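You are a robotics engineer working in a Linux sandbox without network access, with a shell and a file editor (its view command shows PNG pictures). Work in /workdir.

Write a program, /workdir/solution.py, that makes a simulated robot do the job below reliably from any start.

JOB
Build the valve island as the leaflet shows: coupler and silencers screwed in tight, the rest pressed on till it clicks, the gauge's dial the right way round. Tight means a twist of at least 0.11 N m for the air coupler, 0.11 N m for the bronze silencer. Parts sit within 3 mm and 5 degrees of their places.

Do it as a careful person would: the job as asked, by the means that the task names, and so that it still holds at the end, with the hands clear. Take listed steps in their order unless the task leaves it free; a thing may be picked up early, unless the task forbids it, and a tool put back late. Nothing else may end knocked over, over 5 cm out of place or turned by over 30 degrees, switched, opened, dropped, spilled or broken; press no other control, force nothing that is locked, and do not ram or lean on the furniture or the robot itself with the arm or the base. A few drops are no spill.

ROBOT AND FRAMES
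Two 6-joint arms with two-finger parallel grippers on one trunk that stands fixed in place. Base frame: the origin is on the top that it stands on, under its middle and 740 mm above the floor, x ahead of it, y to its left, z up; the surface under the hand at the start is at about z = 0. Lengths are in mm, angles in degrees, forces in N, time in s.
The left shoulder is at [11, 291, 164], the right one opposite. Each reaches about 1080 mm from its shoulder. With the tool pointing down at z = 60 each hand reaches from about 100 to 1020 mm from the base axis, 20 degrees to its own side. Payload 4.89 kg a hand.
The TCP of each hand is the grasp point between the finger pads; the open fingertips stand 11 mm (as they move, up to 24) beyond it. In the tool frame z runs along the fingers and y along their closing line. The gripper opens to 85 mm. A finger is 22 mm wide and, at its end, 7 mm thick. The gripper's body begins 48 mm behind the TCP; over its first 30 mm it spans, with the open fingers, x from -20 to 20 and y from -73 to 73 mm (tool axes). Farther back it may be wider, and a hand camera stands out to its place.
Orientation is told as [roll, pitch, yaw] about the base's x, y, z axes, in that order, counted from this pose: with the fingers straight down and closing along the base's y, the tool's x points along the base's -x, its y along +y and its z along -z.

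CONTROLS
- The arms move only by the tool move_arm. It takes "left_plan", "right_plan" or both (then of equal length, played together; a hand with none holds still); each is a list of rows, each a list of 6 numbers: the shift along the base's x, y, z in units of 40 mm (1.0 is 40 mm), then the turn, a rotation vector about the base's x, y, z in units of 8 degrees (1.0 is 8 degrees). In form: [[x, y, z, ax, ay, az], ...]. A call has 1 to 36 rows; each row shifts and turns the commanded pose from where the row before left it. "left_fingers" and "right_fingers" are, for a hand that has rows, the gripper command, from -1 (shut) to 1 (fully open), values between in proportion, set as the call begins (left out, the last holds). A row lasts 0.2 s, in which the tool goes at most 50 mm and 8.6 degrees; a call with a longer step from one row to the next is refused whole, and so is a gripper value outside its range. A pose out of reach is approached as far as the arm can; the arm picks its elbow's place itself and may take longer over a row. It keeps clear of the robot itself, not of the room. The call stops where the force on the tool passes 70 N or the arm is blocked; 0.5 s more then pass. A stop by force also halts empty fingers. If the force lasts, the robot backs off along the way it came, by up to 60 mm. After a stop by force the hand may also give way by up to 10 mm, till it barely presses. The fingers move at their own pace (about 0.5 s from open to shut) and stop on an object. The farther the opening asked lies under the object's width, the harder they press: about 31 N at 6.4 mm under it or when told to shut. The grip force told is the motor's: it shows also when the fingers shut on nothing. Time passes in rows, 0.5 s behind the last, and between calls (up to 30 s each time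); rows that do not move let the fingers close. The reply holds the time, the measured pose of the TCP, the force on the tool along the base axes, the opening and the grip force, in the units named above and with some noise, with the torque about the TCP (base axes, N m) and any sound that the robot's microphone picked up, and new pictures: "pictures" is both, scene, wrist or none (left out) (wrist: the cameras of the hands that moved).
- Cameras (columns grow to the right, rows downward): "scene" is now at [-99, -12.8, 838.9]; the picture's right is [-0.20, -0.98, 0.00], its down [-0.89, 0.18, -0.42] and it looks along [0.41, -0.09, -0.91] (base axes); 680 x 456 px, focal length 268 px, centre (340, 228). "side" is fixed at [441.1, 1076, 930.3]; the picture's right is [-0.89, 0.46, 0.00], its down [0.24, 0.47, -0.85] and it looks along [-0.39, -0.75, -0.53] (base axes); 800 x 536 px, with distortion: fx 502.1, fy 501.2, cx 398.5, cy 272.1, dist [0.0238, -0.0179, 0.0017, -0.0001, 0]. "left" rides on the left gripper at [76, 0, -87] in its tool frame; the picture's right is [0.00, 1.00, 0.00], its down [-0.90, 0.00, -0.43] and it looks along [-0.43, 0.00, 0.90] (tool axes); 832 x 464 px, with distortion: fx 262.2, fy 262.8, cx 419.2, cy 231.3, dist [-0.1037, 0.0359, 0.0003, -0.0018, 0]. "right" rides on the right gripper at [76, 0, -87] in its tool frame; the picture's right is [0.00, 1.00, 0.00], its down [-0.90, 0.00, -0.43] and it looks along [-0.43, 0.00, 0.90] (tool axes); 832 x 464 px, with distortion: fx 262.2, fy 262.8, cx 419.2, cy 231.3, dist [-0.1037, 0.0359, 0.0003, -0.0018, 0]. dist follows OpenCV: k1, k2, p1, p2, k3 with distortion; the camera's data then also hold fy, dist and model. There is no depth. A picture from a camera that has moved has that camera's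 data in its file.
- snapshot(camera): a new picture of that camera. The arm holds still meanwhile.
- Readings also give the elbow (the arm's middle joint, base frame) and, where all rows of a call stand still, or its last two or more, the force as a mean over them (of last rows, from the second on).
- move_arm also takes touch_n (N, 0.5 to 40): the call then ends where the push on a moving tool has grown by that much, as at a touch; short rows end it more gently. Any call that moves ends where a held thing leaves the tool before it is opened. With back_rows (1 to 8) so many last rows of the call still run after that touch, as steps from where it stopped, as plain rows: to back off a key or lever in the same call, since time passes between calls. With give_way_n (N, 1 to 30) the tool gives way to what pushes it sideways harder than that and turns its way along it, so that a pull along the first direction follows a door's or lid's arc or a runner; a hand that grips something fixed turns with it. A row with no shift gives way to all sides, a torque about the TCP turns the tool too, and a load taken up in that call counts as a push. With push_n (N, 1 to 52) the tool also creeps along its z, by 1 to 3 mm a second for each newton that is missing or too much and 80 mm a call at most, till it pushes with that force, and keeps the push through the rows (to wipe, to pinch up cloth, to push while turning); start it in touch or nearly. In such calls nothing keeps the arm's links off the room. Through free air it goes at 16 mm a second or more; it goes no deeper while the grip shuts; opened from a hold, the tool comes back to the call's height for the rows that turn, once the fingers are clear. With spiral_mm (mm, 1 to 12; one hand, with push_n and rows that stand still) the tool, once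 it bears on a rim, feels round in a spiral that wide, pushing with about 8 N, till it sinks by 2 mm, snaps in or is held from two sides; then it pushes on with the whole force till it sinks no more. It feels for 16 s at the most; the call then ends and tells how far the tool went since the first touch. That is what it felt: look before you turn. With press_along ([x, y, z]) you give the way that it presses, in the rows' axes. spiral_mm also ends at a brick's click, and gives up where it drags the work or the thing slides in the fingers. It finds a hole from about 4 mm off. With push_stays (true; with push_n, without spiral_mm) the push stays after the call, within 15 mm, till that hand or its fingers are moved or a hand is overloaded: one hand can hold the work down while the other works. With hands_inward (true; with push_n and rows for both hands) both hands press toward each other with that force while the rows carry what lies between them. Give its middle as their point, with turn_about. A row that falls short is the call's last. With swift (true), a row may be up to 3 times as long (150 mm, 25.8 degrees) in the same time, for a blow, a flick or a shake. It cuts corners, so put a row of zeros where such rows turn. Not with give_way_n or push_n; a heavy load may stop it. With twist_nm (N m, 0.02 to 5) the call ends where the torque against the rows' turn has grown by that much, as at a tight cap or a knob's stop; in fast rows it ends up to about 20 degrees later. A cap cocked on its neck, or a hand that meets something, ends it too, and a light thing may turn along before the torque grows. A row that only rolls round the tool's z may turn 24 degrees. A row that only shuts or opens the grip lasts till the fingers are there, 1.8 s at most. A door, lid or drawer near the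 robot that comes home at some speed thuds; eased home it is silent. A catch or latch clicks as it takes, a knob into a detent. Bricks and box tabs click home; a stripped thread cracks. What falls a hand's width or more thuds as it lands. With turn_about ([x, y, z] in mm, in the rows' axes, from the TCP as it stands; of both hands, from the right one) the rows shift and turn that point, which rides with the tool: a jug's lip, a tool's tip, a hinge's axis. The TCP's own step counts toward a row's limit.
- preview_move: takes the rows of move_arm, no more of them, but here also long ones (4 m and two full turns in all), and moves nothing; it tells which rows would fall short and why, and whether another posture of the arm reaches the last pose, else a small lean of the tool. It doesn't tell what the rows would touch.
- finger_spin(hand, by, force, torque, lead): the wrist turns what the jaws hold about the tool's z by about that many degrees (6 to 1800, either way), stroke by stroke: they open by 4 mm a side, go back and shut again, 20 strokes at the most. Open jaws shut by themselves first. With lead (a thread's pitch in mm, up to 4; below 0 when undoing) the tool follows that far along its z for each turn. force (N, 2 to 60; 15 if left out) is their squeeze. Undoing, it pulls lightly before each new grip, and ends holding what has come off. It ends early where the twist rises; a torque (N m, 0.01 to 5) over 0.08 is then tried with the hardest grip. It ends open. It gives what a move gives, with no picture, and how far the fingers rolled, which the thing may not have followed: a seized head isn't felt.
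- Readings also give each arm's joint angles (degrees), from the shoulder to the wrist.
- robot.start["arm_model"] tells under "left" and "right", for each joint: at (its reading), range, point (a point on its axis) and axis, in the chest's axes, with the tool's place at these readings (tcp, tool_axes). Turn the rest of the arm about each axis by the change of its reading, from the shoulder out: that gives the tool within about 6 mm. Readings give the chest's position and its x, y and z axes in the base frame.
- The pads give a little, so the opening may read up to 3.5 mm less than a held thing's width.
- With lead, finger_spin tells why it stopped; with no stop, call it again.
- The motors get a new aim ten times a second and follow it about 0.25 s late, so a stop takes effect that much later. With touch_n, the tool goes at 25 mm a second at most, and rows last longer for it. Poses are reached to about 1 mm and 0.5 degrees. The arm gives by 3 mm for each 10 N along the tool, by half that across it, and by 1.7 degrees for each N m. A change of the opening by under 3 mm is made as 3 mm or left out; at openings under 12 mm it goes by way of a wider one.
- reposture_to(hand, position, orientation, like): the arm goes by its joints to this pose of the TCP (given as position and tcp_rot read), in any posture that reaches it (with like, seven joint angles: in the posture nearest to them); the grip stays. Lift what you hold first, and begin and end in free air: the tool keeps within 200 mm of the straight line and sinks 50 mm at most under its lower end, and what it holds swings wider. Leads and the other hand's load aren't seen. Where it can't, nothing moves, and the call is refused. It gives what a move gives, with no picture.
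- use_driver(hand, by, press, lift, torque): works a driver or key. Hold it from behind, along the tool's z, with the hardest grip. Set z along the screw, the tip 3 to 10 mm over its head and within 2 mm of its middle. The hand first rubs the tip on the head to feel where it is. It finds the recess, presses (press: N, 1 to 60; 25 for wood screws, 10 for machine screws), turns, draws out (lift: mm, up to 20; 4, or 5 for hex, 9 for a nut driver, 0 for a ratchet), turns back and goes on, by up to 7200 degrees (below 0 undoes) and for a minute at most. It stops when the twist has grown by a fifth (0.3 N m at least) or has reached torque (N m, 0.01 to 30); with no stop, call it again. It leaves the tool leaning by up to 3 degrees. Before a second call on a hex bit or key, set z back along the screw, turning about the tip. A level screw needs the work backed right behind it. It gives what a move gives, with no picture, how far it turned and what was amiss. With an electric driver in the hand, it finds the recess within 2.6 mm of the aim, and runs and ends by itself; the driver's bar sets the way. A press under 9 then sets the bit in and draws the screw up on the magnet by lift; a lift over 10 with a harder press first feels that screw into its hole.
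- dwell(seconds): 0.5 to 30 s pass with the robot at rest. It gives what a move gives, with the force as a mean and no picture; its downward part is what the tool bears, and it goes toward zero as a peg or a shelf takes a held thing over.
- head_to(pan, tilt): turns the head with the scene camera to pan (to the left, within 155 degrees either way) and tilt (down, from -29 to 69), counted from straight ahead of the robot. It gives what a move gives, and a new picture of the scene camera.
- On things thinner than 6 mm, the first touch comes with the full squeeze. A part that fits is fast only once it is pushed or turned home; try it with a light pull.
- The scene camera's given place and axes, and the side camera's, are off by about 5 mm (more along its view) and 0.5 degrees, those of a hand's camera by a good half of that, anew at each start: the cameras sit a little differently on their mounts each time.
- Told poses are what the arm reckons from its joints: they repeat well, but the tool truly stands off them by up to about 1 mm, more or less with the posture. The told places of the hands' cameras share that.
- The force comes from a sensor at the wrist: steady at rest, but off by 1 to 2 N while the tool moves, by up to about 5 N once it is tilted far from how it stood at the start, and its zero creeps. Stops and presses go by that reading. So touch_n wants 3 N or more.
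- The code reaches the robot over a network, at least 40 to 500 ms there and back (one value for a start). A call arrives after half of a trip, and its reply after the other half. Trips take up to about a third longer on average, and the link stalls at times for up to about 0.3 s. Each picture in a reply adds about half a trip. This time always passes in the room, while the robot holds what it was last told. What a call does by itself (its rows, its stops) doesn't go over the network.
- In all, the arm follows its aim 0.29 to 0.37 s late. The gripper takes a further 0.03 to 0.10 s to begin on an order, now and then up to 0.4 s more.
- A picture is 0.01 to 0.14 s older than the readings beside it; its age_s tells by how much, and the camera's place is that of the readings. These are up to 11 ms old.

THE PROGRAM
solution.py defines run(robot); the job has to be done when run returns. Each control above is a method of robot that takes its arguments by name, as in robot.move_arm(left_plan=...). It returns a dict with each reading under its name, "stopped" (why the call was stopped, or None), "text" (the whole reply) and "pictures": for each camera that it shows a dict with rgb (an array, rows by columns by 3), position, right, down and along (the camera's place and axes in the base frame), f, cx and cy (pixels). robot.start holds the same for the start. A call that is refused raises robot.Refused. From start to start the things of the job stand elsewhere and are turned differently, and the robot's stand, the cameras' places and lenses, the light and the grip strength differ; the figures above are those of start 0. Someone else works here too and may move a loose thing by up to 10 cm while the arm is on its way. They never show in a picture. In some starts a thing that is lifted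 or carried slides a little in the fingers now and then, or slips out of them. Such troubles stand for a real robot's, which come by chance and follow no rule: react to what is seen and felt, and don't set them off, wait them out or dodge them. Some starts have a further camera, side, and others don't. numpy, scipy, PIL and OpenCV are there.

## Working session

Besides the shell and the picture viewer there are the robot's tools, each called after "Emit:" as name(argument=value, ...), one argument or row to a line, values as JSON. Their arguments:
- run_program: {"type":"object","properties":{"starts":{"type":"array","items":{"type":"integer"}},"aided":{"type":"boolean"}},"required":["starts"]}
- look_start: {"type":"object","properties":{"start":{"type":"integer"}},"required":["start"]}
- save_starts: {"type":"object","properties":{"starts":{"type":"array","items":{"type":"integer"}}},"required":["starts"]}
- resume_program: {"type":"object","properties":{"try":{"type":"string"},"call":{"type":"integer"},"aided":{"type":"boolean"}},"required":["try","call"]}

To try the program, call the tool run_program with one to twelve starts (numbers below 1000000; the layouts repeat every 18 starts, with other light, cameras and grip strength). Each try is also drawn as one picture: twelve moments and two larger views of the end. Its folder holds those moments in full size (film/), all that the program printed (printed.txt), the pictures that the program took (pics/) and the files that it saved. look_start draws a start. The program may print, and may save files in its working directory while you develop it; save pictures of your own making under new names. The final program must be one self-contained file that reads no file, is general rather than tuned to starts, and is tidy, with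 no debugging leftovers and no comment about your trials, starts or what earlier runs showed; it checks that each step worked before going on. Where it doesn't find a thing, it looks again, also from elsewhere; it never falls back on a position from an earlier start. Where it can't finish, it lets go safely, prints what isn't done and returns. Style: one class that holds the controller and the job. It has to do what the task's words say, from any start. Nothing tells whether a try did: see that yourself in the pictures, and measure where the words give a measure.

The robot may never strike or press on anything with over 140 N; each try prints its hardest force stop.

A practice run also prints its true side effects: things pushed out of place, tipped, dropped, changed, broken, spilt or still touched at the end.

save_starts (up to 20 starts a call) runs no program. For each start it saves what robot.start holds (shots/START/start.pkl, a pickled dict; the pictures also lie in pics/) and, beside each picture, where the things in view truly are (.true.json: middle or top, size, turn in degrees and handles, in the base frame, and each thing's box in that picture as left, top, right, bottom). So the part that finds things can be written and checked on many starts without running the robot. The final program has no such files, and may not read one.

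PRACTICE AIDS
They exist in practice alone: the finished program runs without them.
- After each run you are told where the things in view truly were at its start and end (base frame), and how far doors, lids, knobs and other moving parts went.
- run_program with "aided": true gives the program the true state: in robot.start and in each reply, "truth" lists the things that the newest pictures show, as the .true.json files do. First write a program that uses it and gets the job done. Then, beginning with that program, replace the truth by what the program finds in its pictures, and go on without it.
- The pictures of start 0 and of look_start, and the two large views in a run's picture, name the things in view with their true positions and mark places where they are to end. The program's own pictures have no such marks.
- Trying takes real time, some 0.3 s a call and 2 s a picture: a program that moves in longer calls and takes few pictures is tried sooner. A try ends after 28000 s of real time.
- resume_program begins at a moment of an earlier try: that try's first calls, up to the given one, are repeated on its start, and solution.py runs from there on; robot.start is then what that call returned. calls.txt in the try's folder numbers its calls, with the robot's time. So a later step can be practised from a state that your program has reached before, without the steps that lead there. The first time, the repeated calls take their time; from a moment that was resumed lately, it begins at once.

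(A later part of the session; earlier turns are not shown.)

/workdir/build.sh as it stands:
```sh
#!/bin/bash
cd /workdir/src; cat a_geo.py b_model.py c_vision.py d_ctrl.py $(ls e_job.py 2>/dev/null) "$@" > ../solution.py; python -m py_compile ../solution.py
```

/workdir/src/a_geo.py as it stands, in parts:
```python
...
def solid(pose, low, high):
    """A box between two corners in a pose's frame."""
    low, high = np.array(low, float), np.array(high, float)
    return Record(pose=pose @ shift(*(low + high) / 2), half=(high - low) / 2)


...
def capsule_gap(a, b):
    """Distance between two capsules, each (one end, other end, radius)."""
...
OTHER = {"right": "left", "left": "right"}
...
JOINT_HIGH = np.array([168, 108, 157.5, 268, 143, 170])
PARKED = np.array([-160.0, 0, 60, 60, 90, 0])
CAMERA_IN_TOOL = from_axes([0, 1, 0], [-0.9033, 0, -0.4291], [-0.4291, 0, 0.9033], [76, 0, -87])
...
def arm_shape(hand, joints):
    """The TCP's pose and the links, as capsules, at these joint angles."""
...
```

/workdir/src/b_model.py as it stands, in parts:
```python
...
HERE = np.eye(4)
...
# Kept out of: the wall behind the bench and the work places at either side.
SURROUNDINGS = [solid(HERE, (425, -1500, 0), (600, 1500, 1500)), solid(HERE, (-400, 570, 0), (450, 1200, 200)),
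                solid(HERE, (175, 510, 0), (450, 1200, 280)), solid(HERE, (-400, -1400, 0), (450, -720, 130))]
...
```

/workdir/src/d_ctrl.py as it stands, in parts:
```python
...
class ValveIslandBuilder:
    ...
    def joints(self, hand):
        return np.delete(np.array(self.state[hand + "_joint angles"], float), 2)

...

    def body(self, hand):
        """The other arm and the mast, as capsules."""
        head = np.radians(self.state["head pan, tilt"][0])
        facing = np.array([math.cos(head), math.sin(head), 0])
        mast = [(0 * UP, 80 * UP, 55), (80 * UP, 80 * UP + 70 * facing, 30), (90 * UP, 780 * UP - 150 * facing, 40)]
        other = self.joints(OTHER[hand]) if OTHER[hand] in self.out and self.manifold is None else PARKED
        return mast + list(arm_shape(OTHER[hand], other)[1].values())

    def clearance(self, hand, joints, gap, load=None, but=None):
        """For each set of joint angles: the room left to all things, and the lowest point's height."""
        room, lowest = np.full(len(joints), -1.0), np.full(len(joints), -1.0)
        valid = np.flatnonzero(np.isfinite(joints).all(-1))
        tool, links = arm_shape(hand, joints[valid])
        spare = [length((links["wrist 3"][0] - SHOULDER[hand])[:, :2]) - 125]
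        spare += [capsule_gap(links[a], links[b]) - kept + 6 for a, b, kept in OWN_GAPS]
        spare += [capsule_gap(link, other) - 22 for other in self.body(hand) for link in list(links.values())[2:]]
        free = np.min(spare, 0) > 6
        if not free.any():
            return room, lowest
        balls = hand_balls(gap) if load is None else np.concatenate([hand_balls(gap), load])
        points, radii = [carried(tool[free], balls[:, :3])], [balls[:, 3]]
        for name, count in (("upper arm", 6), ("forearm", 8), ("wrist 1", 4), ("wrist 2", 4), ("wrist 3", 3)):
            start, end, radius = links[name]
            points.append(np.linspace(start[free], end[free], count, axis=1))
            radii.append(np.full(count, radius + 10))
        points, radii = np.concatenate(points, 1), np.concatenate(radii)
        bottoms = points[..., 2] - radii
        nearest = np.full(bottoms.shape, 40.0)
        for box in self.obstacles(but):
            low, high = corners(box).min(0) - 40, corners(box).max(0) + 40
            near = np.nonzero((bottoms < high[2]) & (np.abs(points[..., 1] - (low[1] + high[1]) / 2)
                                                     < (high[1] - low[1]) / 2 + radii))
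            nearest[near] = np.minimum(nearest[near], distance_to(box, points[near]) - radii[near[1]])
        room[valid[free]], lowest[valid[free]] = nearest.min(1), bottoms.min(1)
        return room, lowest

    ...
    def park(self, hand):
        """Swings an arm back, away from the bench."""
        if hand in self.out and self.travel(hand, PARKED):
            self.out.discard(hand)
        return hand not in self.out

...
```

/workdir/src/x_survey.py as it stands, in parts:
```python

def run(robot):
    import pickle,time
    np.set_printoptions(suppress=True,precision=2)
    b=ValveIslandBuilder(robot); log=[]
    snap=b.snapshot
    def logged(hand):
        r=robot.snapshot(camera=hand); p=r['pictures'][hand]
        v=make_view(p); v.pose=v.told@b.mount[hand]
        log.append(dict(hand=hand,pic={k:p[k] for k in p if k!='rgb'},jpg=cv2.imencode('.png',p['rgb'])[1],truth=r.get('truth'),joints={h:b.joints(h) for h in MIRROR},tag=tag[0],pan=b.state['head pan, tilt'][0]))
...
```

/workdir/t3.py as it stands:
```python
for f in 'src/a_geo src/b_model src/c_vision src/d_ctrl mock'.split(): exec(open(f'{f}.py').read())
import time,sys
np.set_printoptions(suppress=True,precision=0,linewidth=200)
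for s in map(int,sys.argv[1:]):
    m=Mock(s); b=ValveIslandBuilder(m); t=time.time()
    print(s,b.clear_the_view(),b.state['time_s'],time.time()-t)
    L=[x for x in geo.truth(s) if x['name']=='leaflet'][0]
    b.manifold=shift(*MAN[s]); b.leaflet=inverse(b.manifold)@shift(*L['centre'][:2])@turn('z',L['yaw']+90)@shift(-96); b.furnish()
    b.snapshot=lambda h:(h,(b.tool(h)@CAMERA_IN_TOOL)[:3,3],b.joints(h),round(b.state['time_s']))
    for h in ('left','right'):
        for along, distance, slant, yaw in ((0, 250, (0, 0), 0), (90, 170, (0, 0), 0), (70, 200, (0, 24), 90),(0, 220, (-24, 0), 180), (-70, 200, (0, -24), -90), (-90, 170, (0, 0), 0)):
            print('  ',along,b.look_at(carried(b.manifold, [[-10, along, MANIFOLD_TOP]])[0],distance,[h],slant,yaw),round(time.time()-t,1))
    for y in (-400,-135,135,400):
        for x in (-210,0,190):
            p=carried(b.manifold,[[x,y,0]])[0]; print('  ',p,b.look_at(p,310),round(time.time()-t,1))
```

View /workdir/v/a.png

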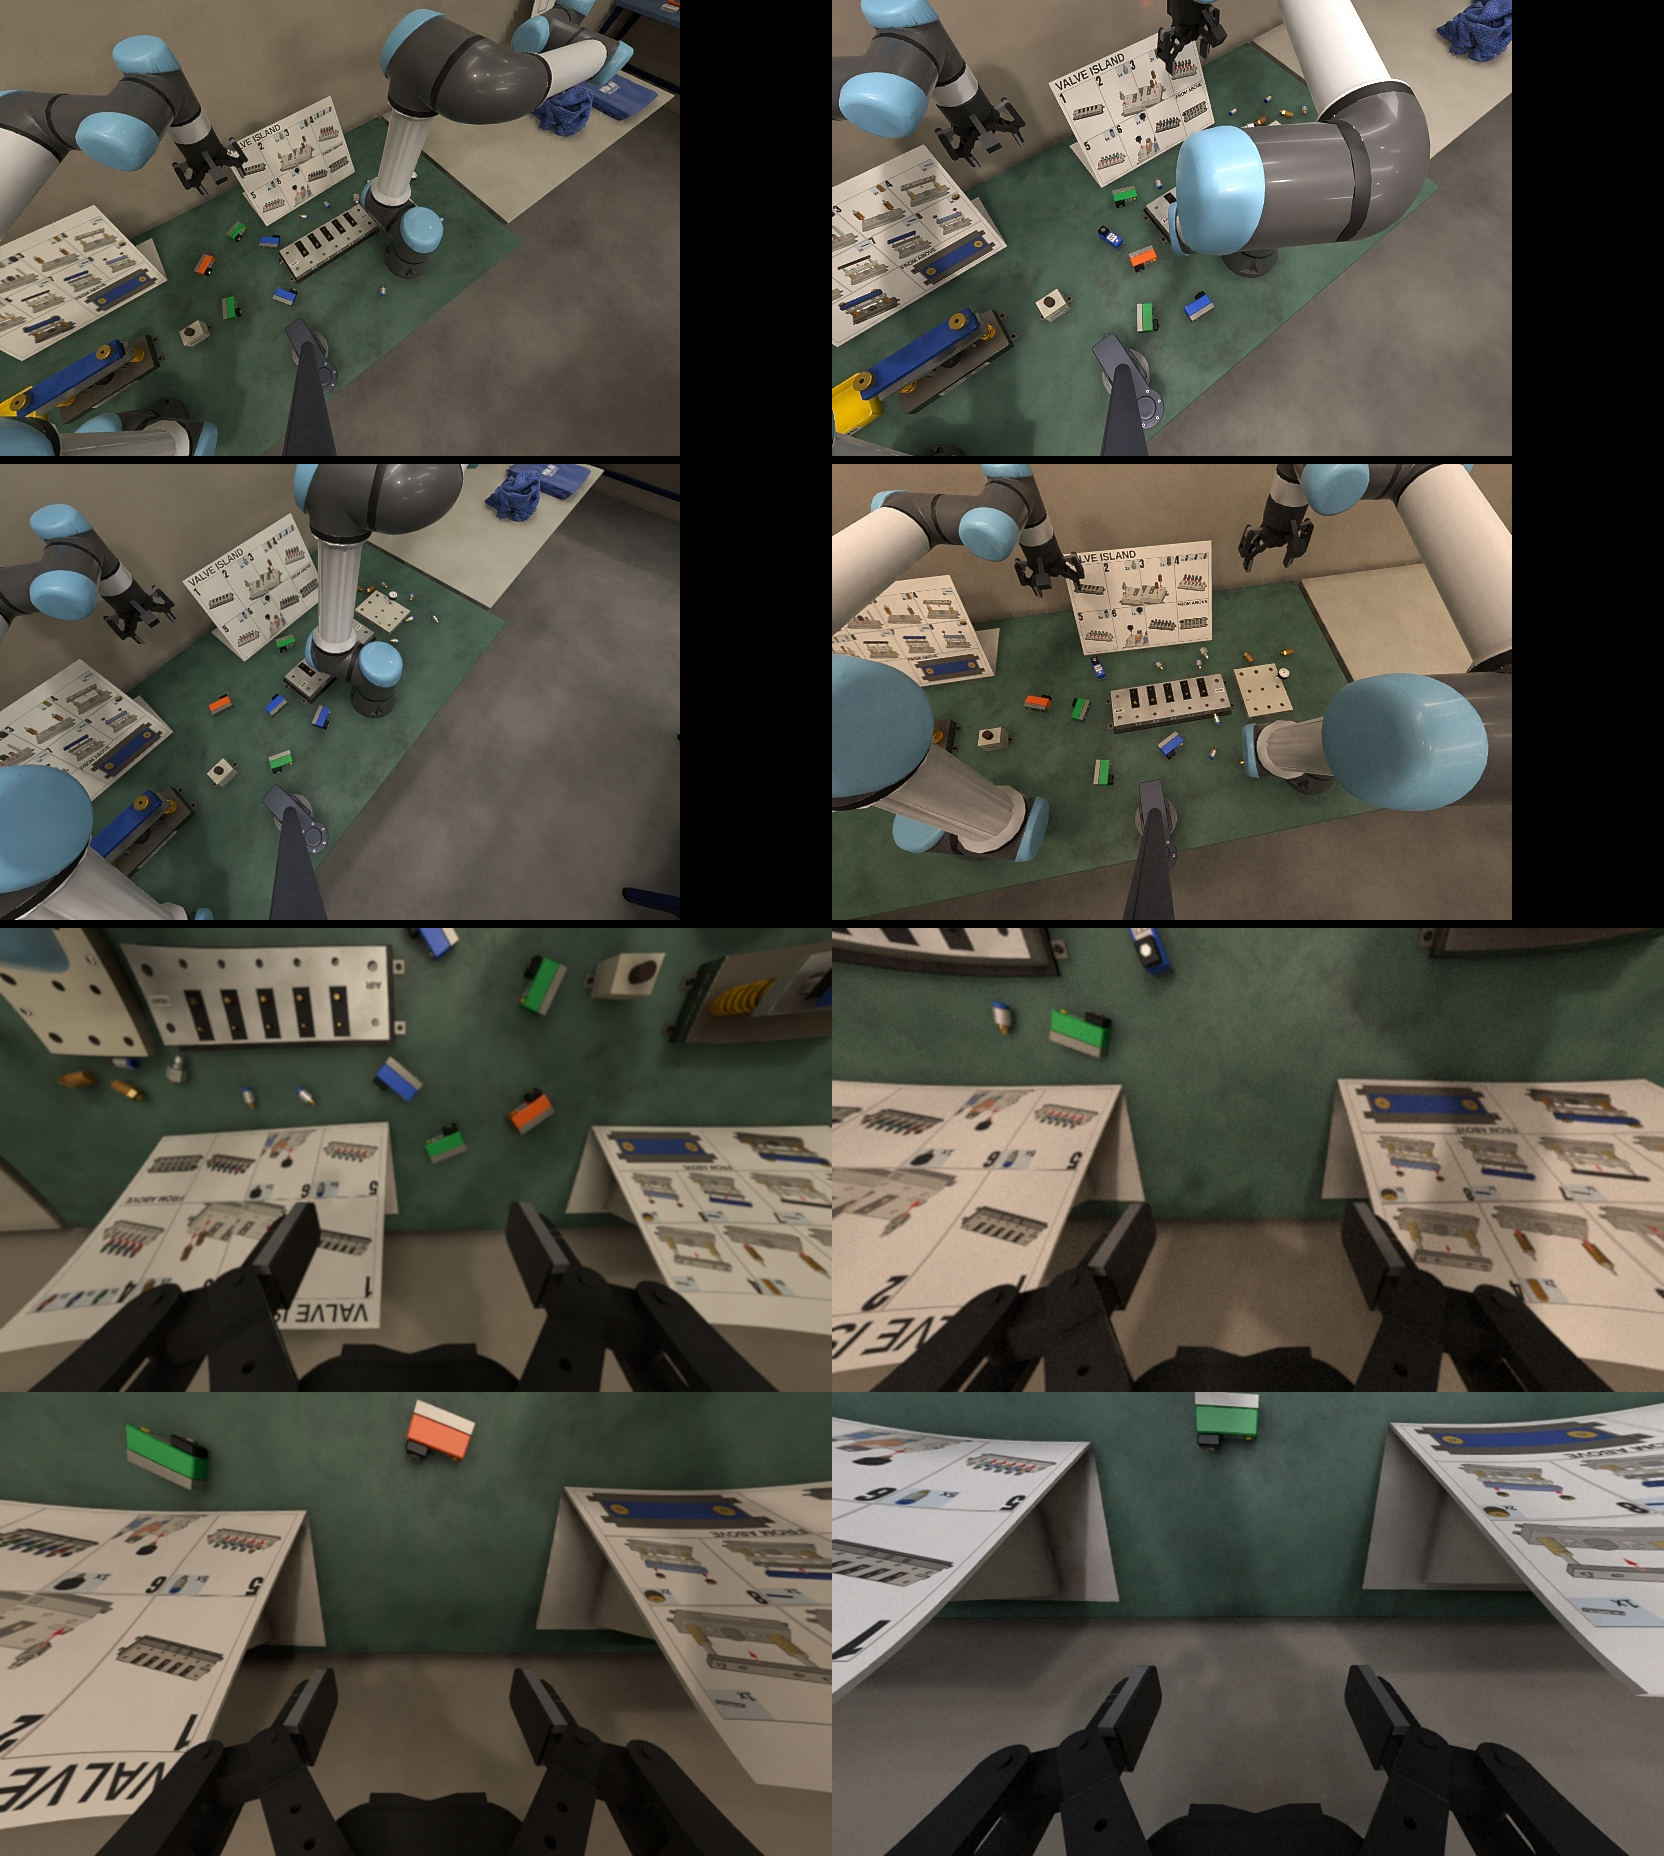

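```bash
cd /workdir/src && python - <<'EOF'
s=open('a_geo.py').read()
s=s.replace("PARKED = np.array([-160.0, 0, 60, 60, 90, 0])","PARKED = np.array([85.0, -20, 46, 26, 90, 0])\nMAST = [(np.array(a, float), np.array(b, float), radius) for a, b, radius in (\n    ((-30, 0, 0), (0, 0, 40), 55), ((0, 0, 80), (55, 0, 80), 32), ((0, 0, 90), (-150, 0, 800), 40))]")
open('a_geo.py','w').write(s)
s=open('b_model.py').read()
s=s.replace("solid(HERE, (-400, 570, 0), (450, 1200, 200))","solid(HERE, (-75, 575, 0), (90, 1200, 170))")
open('b_model.py','w').write(s)
s=open('d_ctrl.py').read()
a=s.index("    def body(self, hand):"); b=s.index("    def clearance(")
s=s[:a]+s[b:]
s=s.replace('''        spare += [capsule_gap(link, other) - 22 for other in self.body(hand) for link in list(links.values())[2:]]
''','''        others = MAST + list(arm_shape(OTHER[hand], self.joints(OTHER[hand]) if OTHER[hand] in self.out and self.manifold is None else PARKED)[1].values())
        spare += [capsule_gap(link, other) - 22 for other in others for link in list(links.values())[2:]]
''')
s=s.replace("Swings an arm back, away from the bench.","Folds an arm up and back, away from the bench.")
open('d_ctrl.py','w').write(s)
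EOF
cd /workdir; python t3.py 0 11; python t3.py $(seq 1 17) | grep -E "None|SHORT|^[0-9]"
```

```text
0 True 13.19999999999999 0.07006645202636719
   0 ('left', array([300., -90., 286.]), array([ 45.,  16.,  94., 110.,  90.,  45.]), 18) 0.2
   90 ('left', array([300.,   0., 206.]), array([ 38.,  11., 113., 124.,  90.,  38.]), 19) 0.3
   70 ('left', array([300.,  61., 219.]), array([ 19., -12., 144., 141.,  67., 111.]), 23) 0.3
   0 ('left', array([211., -90., 237.]), array([ 73.,  16., 110., 134., 113., -78.]), 30) 0.4
   -70 ('left', array([ 300., -241.,  219.]), array([ 64.,  53.,  46.,  76., 100., -24.]), 32) 0.5
   -90 ('left', array([ 300., -180.,  206.]), array([ 51.,  30.,  86., 116.,  90.,  51.]), 36) 0.6
   0 ('right', array([300., -90., 286.]), array([ 29.,  -4., 116., 112.,  90.,  29.]), 46) 0.8
   90 ('right', array([300.,  -0., 206.]), array([ 38.,  11., 113., 124.,  90.,  38.]), 47) 0.9
   70 ('right', array([300.,  61., 219.]), array([ 57.,  28.,  88.,  96., 103., -31.]), 50) 0.9
   0 ('right', array([211., -90., 237.]), array([  63.,  -13.,  143.,  141.,  111., -119.]), 54) 1.0
   -70 ('right', array([ 300., -241.,  219.]), array([-22., -36., 150., 104.,  68.,  66.]), 62) 1.1
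   -90 ('right', array([ 300., -180.,  206.]), array([ 17.,  -6., 131., 125.,  90.,  17.]), 65) 1.2
   [ 100. -490.    0.] ('right', array([ 164., -490.,  303.]), array([-64., -46., 137.,  86., 101., -34.]), 68) 1.3
   [ 310. -490.    0.] ('right', array([ 310., -490.,  310.]), array([-50., -27., 129., 101.,  90.,  10.]), 70) 1.4
   [ 500. -490.    0.] ('right', array([ 500., -490.,  310.]), array([-35.,  -4., 112., 108.,  90.,  55.]), 72) 1.5
   [ 100. -225.    0.] ('right', array([ 100., -225.,  310.]), array([ 11., -56., 137.,  81.,  90.,  41.]), 76) 1.6
   [ 310. -225.    0.] ('right', array([ 310., -225.,  310.]), array([ -1., -28., 129., 101.,  90.,  59.]), 78) 1.7
   [ 500. -225.    0.] ('right', array([ 500., -225.,  310.]), array([ -2.,  -5., 113., 108.,  90.,  88.]), 79) 1.8
   [100.  45.   0.] ('right', array([100.,  45., 310.]), array([ 58.,  -7., 115., 108.,  90.,  88.]), 82) 1.9
   [310.  45.   0.] ('right', array([310.,  45., 310.]), array([ 38.,   0., 108., 108.,  90.,  98.]), 84) 2.0
   [500.  45.   0.] ('right', array([500.,  45., 310.]), array([ 28.,  13.,  94., 107.,  90., 118.]), 86) 2.2
   [100. 310.   0.] ('right', array([100., 310., 310.]), array([ 72.,  24.,  79., 103.,  90., 132.]), 89) 2.3
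   [310. 310.   0.] ('right', array([310., 310., 310.]), array([ 58.,  28.,  72., 101.,  90., 148.]), 91) 2.4
   [500. 310.   0.] ('right', array([500., 310., 310.]), array([ 49.,  40.,  54.,  94.,  90., 169.]), 93) 2.5
11 True 12.199999999999992 0.06662440299987793
   0 ('left', array([ 250., -440.,  286.]), array([64., 58., 24., 82., 90., 94.]), 19) 0.2
   90 ('left', array([ 250., -350.,  206.]), array([ 61.,  49.,  53., 102.,  90.,  61.]), 20) 0.2
   70 ('left', array([ 250., -289.,  219.]), array([ 59.,  27., 102., 150.,  78., 151.]), 24) 0.3
   0 ('left', array([ 204., -440.,  251.]), array([ 72.,  44.,  57., 104., 101., 162.]), 26) 0.4
   -70 ('left', array([ 250., -429.,  219.]), array([ 66.,  64.,  27., 113.,  81.,   8.]), 33) 0.6
   -90 ('left', array([ 250., -495.,  202.]), array([ 64.,  64.,  29., 104.,  85.,  95.]), 36) 0.6
   0 ('right', array([ 250., -440.,  286.]), array([-34., -37., 136.,  99.,  90., -34.]), 48) 0.8
   90 ('right', array([ 250., -350.,  206.]), array([-14., -30., 146., 116.,  90., -14.]), 49) 0.9
   70 ('right', array([ 250., -289.,  219.]), array([ 30., -17., 141., 111., 111., -58.]), 53) 1.0
   0 ('right', array([ 187., -377.,  237.]), array([  8., -53., 154., 116., 109., -54.]), 55) 1.0
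   -70 ('right', array([ 250., -591.,  219.]), array([-80., -12., 135.,  99.,  86.,   9.]), 60) 1.1
   -90 ('right', array([ 250., -530.,  206.]), array([-50., -27., 145., 118.,  90., -50.]), 63) 1.2
   [  50. -840.    0.] ('right', array([  50., -840.,  310.]), array([-99., -10., 117., 108.,  90., -99.]), 66) 1.3
   [ 260. -840.    0.] ('right', array([ 260., -840.,  310.]), array([ -72.,   -4.,  112.,  108.,   90., -102.]), 68) 1.4
   [ 450. -840.    0.] ('right', array([ 450., -840.,  310.]), array([ -54.,    9.,   99.,  108.,   90., -114.]), 69) 1.4
   [  50. -575.    0.] ('right', array([  50., -575.,  310.]), array([-116.,  -53.,  136.,   83.,   90.,  -86.]), 73) 1.5
   [ 260. -575.    0.] ('right', array([ 260., -575.,  310.]), array([ -52.,  -40.,  134.,   93.,   90., -112.]), 77) 1.6
   [ 450. -575.    0.] ('right', array([ 450., -575.,  310.]), array([ -36.,  -19.,  124.,  105.,   90., -156.]), 79) 1.7
   [  50. -305.    0.] ('right', array([  50., -305.,  310.]), array([ 34., -58., 137.,  79.,  90., -26.]), 83) 1.8
   [ 260. -305.    0.] ('right', array([ 260., -305.,  310.]), array([ 11., -31., 130.,  99.,  90., -49.]), 85) 1.9
   [ 450. -305.    0.] ('right', array([ 450., -305.,  310.]), array([  8.,  -8., 116., 108.,  90., -82.]), 87) 2.0
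   [ 50. -40.   0.] ('right', array([ 50., -40., 310.]), array([ 69.,  -6., 114., 108.,  90.,   9.]), 90) 2.1
   [260. -40.   0.] ('right', array([260., -40., 310.]), array([ 47.,   2., 106., 108.,  90., -13.]), 92) 2.2
   [450. -40.   0.] ('right', array([450., -40., 310.]), array([ 26.,  15.,  91., 106.,  90.,  26.]), 95) 2.4
1 True 14.399999999999988 0.0633695125579834
2 True 12.99999999999999 0.07205533981323242
3 True 13.799999999999988 0.05424380302429199
4 True 11.999999999999993 0.07149147987365723
5 True 12.199999999999992 0.05733132362365723
6 True 12.999999999999991 0.05272698402404785
7 True 16.299999999999983 0.06622862815856934
8 True 12.79999999999999 0.06755948066711426
9 True 13.99999999999999 0.06671500205993652
10 True 12.199999999999992 0.06076550483703613
11 True 12.199999999999992 0.062428951263427734
12 True 18.099999999999977 0.06451797485351562
13 True 12.999999999999991 0.05410051345825195
14 True 13.59999999999999 0.06293702125549316
15 True 13.399999999999988 0.059648752212524414
16 True 12.999999999999991 0.07183957099914551
17 True 12.79999999999999 0.051108360290527344
```

```bash
cd /workdir/src && sed -i 's/^def run(robot):/def run(robot):\n    import sys; sys.stdout=open("out.txt","w",buffering=1)/' x_survey.py && cd .. && ./build.sh x_survey.py
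```

```text
(no output)
```

Emit:
run_program(
  starts=[0,11,5,17],
  aided=true,
)

```text
start 0: the program ran to its end; ended at 222 s after 110 calls; force stops 0; side effects: none; picture: runs/010_start0/film.png
truly, at the start (base frame, mm): air coupler middle [323.0, -284.0, 11.0], turned -114.0 degrees; bronze silencer middle [362.0, -370.0, 34.0], turned 90.0 degrees; bronze silencer middle [416.0, -442.0, 10.0], turned -100.0 degrees; orange solenoid valve middle [469.0, 284.0, 12.0], turned 149.0 degrees; blue solenoid valve middle [173.0, 204.0, 12.0], turned -28.0 degrees; green solenoid valve middle [198.0, 305.0, 12.0], turned -121.0 degrees; blue solenoid valve middle [297.0, 220.0, 12.0], turned 127.0 degrees; green solenoid valve middle [436.0, 116.0, 12.0], turned 88.0 degrees; push-in fitting middle [452.0, -46.0, 8.0], turned -101.0 degrees; push-in fitting middle [424.0, -262.0, 8.0], turned -7.0 degrees; push-in fitting middle [480.0, -349.0, 8.0], turned -180.0 degrees; push-in fitting middle [160.0, -204.0, 8.0], turned -142.0 degrees; push-in fitting middle [349.0, -506.0, 8.0], turned 113.0 degrees; pressure gauge middle [300.0, -417.0, 28.0], turned -90.0 degrees; leaflet middle [618.0, -62.0, 133.0], turned -88.0 degrees
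truly, at the end (base frame, mm): air coupler middle [323.0, -284.0, 11.0], turned -114.0 degrees; bronze silencer middle [362.0, -370.0, 34.0], turned 90.0 degrees; bronze silencer middle [416.0, -442.0, 10.0], turned -100.0 degrees; orange solenoid valve middle [469.0, 284.0, 12.0], turned 149.0 degrees; blue solenoid valve middle [173.0, 204.0, 12.0], turned -28.0 degrees; green solenoid valve middle [198.0, 305.0, 12.0], turned -121.0 degrees; blue solenoid valve middle [297.0, 220.0, 12.0], turned 127.0 degrees; green solenoid valve middle [436.0, 116.0, 12.0], turned 88.0 degrees; push-in fitting middle [452.0, -46.0, 8.0], turned -101.0 degrees; push-in fitting middle [424.0, -262.0, 8.0], turned -7.0 degrees; push-in fitting middle [480.0, -349.0, 8.0], turned -180.0 degrees; push-in fitting middle [160.0, -204.0, 8.0], turned -142.0 degrees; push-in fitting middle [349.0, -506.0, 8.0], turned 113.0 degrees; pressure gauge middle [300.0, -417.0, 28.0], turned -90.0 degrees; burnt punch middle [280.0, 405.0, 35.0], turned 90.0 degrees; die spring middle [310.0, 552.0, 58.0], turned -90.0 degrees

start 11: the program ran to its end; ended at 159 s after 110 calls; force stops 0; side effects: none; picture: runs/010_start11/film.png
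truly, at the start (base frame, mm): air coupler middle [371.0, -702.0, 11.0], turned -21.0 degrees; bronze silencer middle [365.0, -749.0, 10.0], turned -1.0 degrees; bronze silencer middle [338.0, -841.0, 10.0], turned -57.0 degrees; orange solenoid valve middle [201.0, -184.0, 12.0], turned 163.0 degrees; blue solenoid valve middle [26.0, -218.0, 12.0], turned -9.0 degrees; green solenoid valve middle [74.0, -108.0, 12.0], turned -127.0 degrees; blue solenoid valve middle [298.0, -148.0, 26.0], turned -72.0 degrees; green solenoid valve middle [385.0, -250.0, 12.0], turned 155.0 degrees; push-in fitting middle [450.0, -714.0, 8.0], turned -83.0 degrees; push-in fitting middle [314.0, -900.0, 8.0], turned 139.0 degrees; push-in fitting middle [371.0, -354.0, 8.0], turned -18.0 degrees; push-in fitting middle [423.0, -846.0, 8.0], turned -79.0 degrees; pressure gauge middle [250.0, -767.0, 28.0], turned -90.0 degrees; leaflet middle [552.0, -427.0, 133.0], turned -91.0 degrees; thumb nut middle [260.0, 202.0, 151.0], turned -90.0 degrees; burnt punch middle [230.0, 55.0, 35.0], turned 90.0 degrees
truly, at the end (base frame, mm): air coupler middle [371.0, -702.0, 11.0], turned -21.0 degrees; bronze silencer middle [365.0, -749.0, 10.0], turned -1.0 degrees; orange solenoid valve middle [201.0, -184.0, 12.0], turned 163.0 degrees; blue solenoid valve middle [26.0, -218.0, 12.0], turned -9.0 degrees; green solenoid valve middle [74.0, -108.0, 12.0], turned -127.0 degrees; blue solenoid valve middle [298.0, -148.0, 26.0], turned -72.0 degrees; green solenoid valve middle [385.0, -250.0, 12.0], turned 155.0 degrees; push-in fitting middle [450.0, -714.0, 8.0], turned -83.0 degrees; push-in fitting middle [371.0, -354.0, 8.0], turned -18.0 degrees; push-in fitting middle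 [423.0, -846.0, 8.0], turned -79.0 degrees; pressure gauge middle [250.0, -767.0, 28.0], turned -90.0 degrees; burnt punch middle [230.0, 55.0, 35.0], turned 90.0 degrees; thumb nut middle [260.0, 202.0, 151.0], turned -90.0 degrees; die spring middle [260.0, 202.0, 58.0], turned -90.0 degrees; new punch middle [260.0, 244.0, 88.0], turned -90.0 degrees; die anvil middle [260.0, 244.0, 31.0], turned -90.0 degrees

start 5: the program ran to its end; ended at 201 s after 110 calls; force stops 0; side effects: none; picture: runs/010_start5/film.png
truly, at the start (base frame, mm): air coupler middle [326.0, -175.0, 11.0], turned -87.0 degrees; bronze silencer middle [362.0, -270.0, 34.0], turned 90.0 degrees; bronze silencer middle [369.0, -356.0, 10.0], turned -79.0 degrees; orange solenoid valve middle [278.0, 258.0, 12.0], turned -175.0 degrees; blue solenoid valve middle [106.0, 208.0, 12.0], turned 165.0 degrees; green solenoid valve middle [411.0, 436.0, 12.0], turned -53.0 degrees; blue solenoid valve middle [417.0, 211.0, 12.0], turned 0.0 degrees; green solenoid valve middle [458.0, 322.0, 12.0], turned -42.0 degrees; push-in fitting middle [416.0, -261.0, 8.0], turned 76.0 degrees; push-in fitting middle [431.0, -141.0, 8.0], turned -145.0 degrees; push-in fitting middle [161.0, -14.0, 8.0], turned 30.0 degrees; push-in fitting middle [390.0, 117.0, 9.0], turned -3.0 degrees; push-in fitting middle [235.0, 4.0, 11.0], turned -127.0 degrees; pressure gauge middle [268.0, -431.0, 19.0], turned -87.0 degrees; leaflet middle [600.0, 11.0, 133.0], turned -87.0 degrees; burnt punch middle [280.0, 505.0, 35.0], turned 90.0 degrees
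truly, at the end (base frame, mm): air coupler middle [326.0, -175.0, 11.0], turned -87.0 degrees; bronze silencer middle [362.0, -270.0, 34.0], turned 90.0 degrees; bronze silencer middle [369.0, -356.0, 10.0], turned -79.0 degrees; orange solenoid valve middle [278.0, 258.0, 12.0], turned -175.0 degrees; blue solenoid valve middle [106.0, 208.0, 12.0], turned 165.0 degrees; green solenoid valve middle [411.0, 436.0, 12.0], turned -53.0 degrees; blue solenoid valve middle [417.0, 211.0, 12.0], turned 0.0 degrees; green solenoid valve middle [458.0, 322.0, 12.0], turned -42.0 degrees; push-in fitting middle [431.0, -141.0, 8.0], turned -145.0 degrees; push-in fitting middle [390.0, 117.0, 9.0], turned -3.0 degrees; push-in fitting middle [235.0, 4.0, 11.0], turned -127.0 degrees; pressure gauge middle [268.0, -431.0, 19.0], turned -87.0 degrees; burnt punch middle [280.0, 505.0, 35.0], turned 90.0 degrees; die spring middle [310.0, 652.0, 58.0], turned -90.0 degrees; thumb nut middle [310.0, 652.0, 151.0], turned -90.0 degrees; new punch middle [310.0, 694.0, 88.0], turned -90.0 degrees

start 17: the program ran to its end; ended at 190 s after 110 calls; force stops 0; side effects: none; picture: runs/010_start17/film.png
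truly, at the start (base frame, mm): air coupler middle [368.0, -294.0, 19.0], turned 1.0 degrees; bronze silencer middle [403.0, -376.0, 10.0], turned -175.0 degrees; bronze silencer middle [339.0, -493.0, 10.0], turned -37.0 degrees; orange solenoid valve middle [108.0, 81.0, 12.0], turned -165.0 degrees; blue solenoid valve middle [200.0, 115.0, 12.0], turned -47.0 degrees; green solenoid valve middle [115.0, 244.0, 12.0], turned -95.0 degrees; blue solenoid valve middle [316.0, 133.0, 12.0], turned -150.0 degrees; green solenoid valve middle [424.0, 148.0, 12.0], turned 13.0 degrees; push-in fitting middle [218.0, -169.0, 8.0], turned -6.0 degrees; push-in fitting middle [181.0, -232.0, 8.0], turned -72.0 degrees; push-in fitting middle [443.0, -239.0, 8.0], turned -3.0 degrees; push-in fitting middle [201.0, 3.0, 8.0], turned -144.0 degrees; push-in fitting middle [443.0, -65.0, 8.0], turned -104.0 degrees; pressure gauge middle [207.0, -399.0, 19.0], turned -168.0 degrees; leaflet middle [596.0, -78.0, 133.0], turned -84.0 degrees
truly, at the end (base frame, mm): air coupler middle [368.0, -294.0, 19.0], turned 1.0 degrees; bronze silencer middle [403.0, -376.0, 10.0], turned -175.0 degrees; bronze silencer middle [339.0, -493.0, 10.0], turned -37.0 degrees; orange solenoid valve middle [108.0, 81.0, 12.0], turned -165.0 degrees; blue solenoid valve middle [200.0, 115.0, 12.0], turned -47.0 degrees; green solenoid valve middle [115.0, 244.0, 12.0], turned -95.0 degrees; blue solenoid valve middle [316.0, 133.0, 12.0], turned -150.0 degrees; green solenoid valve middle [424.0, 148.0, 12.0], turned 13.0 degrees; push-in fitting middle [218.0, -169.0, 8.0], turned -6.0 degrees; push-in fitting middle [181.0, -232.0, 8.0], turned -72.0 degrees; push-in fitting middle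 [443.0, -239.0, 8.0], turned -3.0 degrees; push-in fitting middle [201.0, 3.0, 8.0], turned -144.0 degrees; push-in fitting middle [443.0, -65.0, 8.0], turned -104.0 degrees; pressure gauge middle [207.0, -399.0, 19.0], turned -168.0 degrees; burnt punch middle [280.0, 405.0, 35.0], turned 90.0 degrees; thumb nut middle [310.0, 552.0, 151.0], turned -90.0 degrees
```

```bash
cd /workdir; cat runs/010_start11/out.txt | cut -c1-170; grep -hE "^(left|right|cal|fixture|cpu)|None," runs/010_start{0,5,17}/out.txt
```

```text
park True 11.8
fixture True [ 264. -432.] [197.92  18.75] 12.9
left 6 33 [   2.62    0.23    5.8    -0.07   -0.47    0.17  260.56 -439.64    0.04
   -0.63] 0.16283552908652155 0.3167481720701882
cal True 36.0 3.29475757
survey 190 400 (array([452.29, -35.99, 305.35]), {'left'}) 41.4 None
survey 0 400 (array([263.26, -39.05, 304.28]), {'left'}) 43.5 None
survey -210 400 (array([ 53.63, -39.44, 304.47]), {'left'}) 45.8 None
survey -210 135 (array([  51.41, -300.78,  304.36]), {'left'}) 49.4 None
survey 0 135 (array([ 259.67, -300.78,  305.24]), {'left'}) 51.4 None
survey 190 135 (array([ 446.69, -302.09,  304.66]), {'left'}) 53.2 None
right 6 38 [   2.29    2.08   -1.84   -0.21   -0.08   -0.05  259.72 -439.77   -0.02
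    0.76] 0.1497947857002373 0.2616149085091307
cal True 79.0 6.051674943
survey 190 -135 (array([ 447.96, -573.44,  313.27]), {'right'}) 83.2 None
survey 0 -135 (array([ 258.8 , -571.16,  312.94]), {'right'}) 85.3 None
survey -210 -135 (array([  50.38, -573.87,  313.17]), {'right'}) 87.9 None
survey -210 -400 (array([  47.97, -837.89,  312.16]), {'right'}) 90.5 None
survey 0 -400 (array([ 256.06, -837.11,  312.85]), {'right'}) 92.6 None
survey 190 -400 (array([ 445.8 , -838.33,  312.75]), {'right'}) 94.5 None
close push-in fitting [314.0, -900.0, 8.0] (array([ 311.87, -898.33,  177.17]), {'right'}) 96.6 None
close push-in fitting [314.0, -900.0, 8.0] (array([ 240.96, -898.29,  161.66]), {'right'}) 98.6 None
close push-in fitting [423.0, -846.0, 8.0] (array([ 421.05, -843.1 ,  177.84]), {'right'}) 100.8 None
close push-in fitting [423.0, -846.0, 8.0] (array([ 349.65, -843.88,  160.85]), {'right'}) 102.8 None
close bronze silencer [338.0, -841.0, 10.0] (array([ 336.77, -838.08,  176.05]), {'right'}) 104.7 None
close bronze silencer [338.0, -841.0, 10.0] (array([ 266.57, -838.43,  163.59]), {'right'}) 106.7 None
close pressure gauge [250.0, -767.0, 28.0] (array([ 250.07, -765.21,  177.26]), {'right'}) 108.4 None
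close pressure gauge [250.0, -767.0, 28.0] (array([ 179.86, -765.56,  161.78]), {'right'}) 110.4 None
close bronze silencer [365.0, -749.0, 10.0] (array([ 363.68, -746.82,  176.36]), {'right'}) 113.4 None
close bronze silencer [365.0, -749.0, 10.0] (array([ 295.46, -746.57,  162.49]), {'right'}) 116.2 None
close push-in fitting [450.0, -714.0, 8.0] (array([ 450.96, -712.34,  177.96]), {'right'}) 118.9 None
close push-in fitting [450.0, -714.0, 8.0] (array([ 378.76, -711.47,  162.59]), {'right'}) 120.9 None
close air coupler [371.0, -702.0, 11.0] (array([ 372.37, -700.55,  177.46]), {'right'}) 122.7 None
close air coupler [371.0, -702.0, 11.0] (array([ 301.27, -700.16,  162.98]), {'right'}) 125.5 None
close push-in fitting [103.0, -564.0, 8.0] (array([ 104.1 , -562.98,  176.58]), {'right'}) 128.1 None
close push-in fitting [103.0, -564.0, 8.0] (array([  79.33, -589.3 ,  173.59]), {'right'}) 129.6 None
close push-in fitting [371.0, -354.0, 8.0] (array([ 372.4 , -352.69,  177.28]), {'right'}) 133.0 None
close push-in fitting [371.0, -354.0, 8.0] (array([ 299.96, -351.96,  162.98]), {'right'}) 135.3 None
close green solenoid valve [385.0, -250.0, 12.0] (array([ 386.22, -248.88,  176.66]), {'right'}) 137.6 None
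close green solenoid valve [385.0, -250.0, 12.0] (array([ 314.35, -248.88,  163.29]), {'right'}) 139.7 None
close blue solenoid valve [26.0, -218.0, 12.0] (array([  24.29, -214.96,  175.74]), {'right'}) 142.5 None
close blue solenoid valve [26.0, -218.0, 12.0] (array([ -46.83, -215.39,  162.17]), {'right'}) 144.4 None
close orange solenoid valve [201.0, -184.0, 12.0] (array([ 199.8 , -181.17,  177.55]), {'right'}) 147.7 None
close orange solenoid valve [201.0, -184.0, 12.0] (array([ 127.65, -181.78,  161.94]), {'right'}) 149.9 None
close blue solenoid valve [298.0, -148.0, 26.0] (array([ 298.6 , -145.02,  177.26]), {'right'}) 152.1 None
close blue solenoid valve [298.0, -148.0, 26.0] (array([ 226.34, -144.91,  160.88]), {'right'}) 154.8 None
close green solenoid valve [74.0, -108.0, 12.0] (array([  73.56, -105.81,  177.87]), {'right'}) 156.9 None
close green solenoid valve [74.0, -108.0, 12.0] (array([   2.96, -105.61,  163.58]), {'right'}) 158.8 None
cpu 10.252039599
fixture True [314. -88.] [214.02  24.66] 15.9
left 6 35 [  0.18   3.06   3.18  -0.03  -0.02  -0.11 310.11 -89.96   0.08   0.31] 0.0807716656612456 0.13466938608552223
cal True 45.7 3.283539604
right 6 42 [  2.48   0.5    4.48  -0.18  -0.18  -0.03 310.27 -90.35   0.02  -0.16] 0.10496181077502342 0.15669536840306314
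cal True 104.2 6.332139041
cpu 11.140034837
fixture True [312.   4.] [198.68  -2.84] 14.2
left 6 42 [  3.79  -2.22  10.32   0.11  -0.02   0.08 310.01   9.77  -0.04  -0.08] 0.1282535573268433 0.23030208434346366
cal True 42.9 3.40500919
right 6 42 [ -2.17  -1.25   0.11   0.1    0.06   0.26 310.2    9.4   -0.01   0.16] 0.10368361101146206 0.15962251824127133
cal True 98.7 6.507961539
cpu 11.179144691
fixture True [312. -90.] [192.14   2.11] 14.4
left 6 41 [ -0.42  -0.66  -3.49   0.07  -0.09   0.05 308.4  -90.11  -0.1    0.23] 0.09221327310535798 0.18562973697277463
cal True 40.7 3.318949758
right 6 42 [  1.2    1.6   -1.08   0.2   -0.05   0.39 309.54 -90.31  -0.11  -0.26] 0.09190944589215633 0.16454045487283578
cal True 94.5 6.365539425
cpu 11.293858322
```

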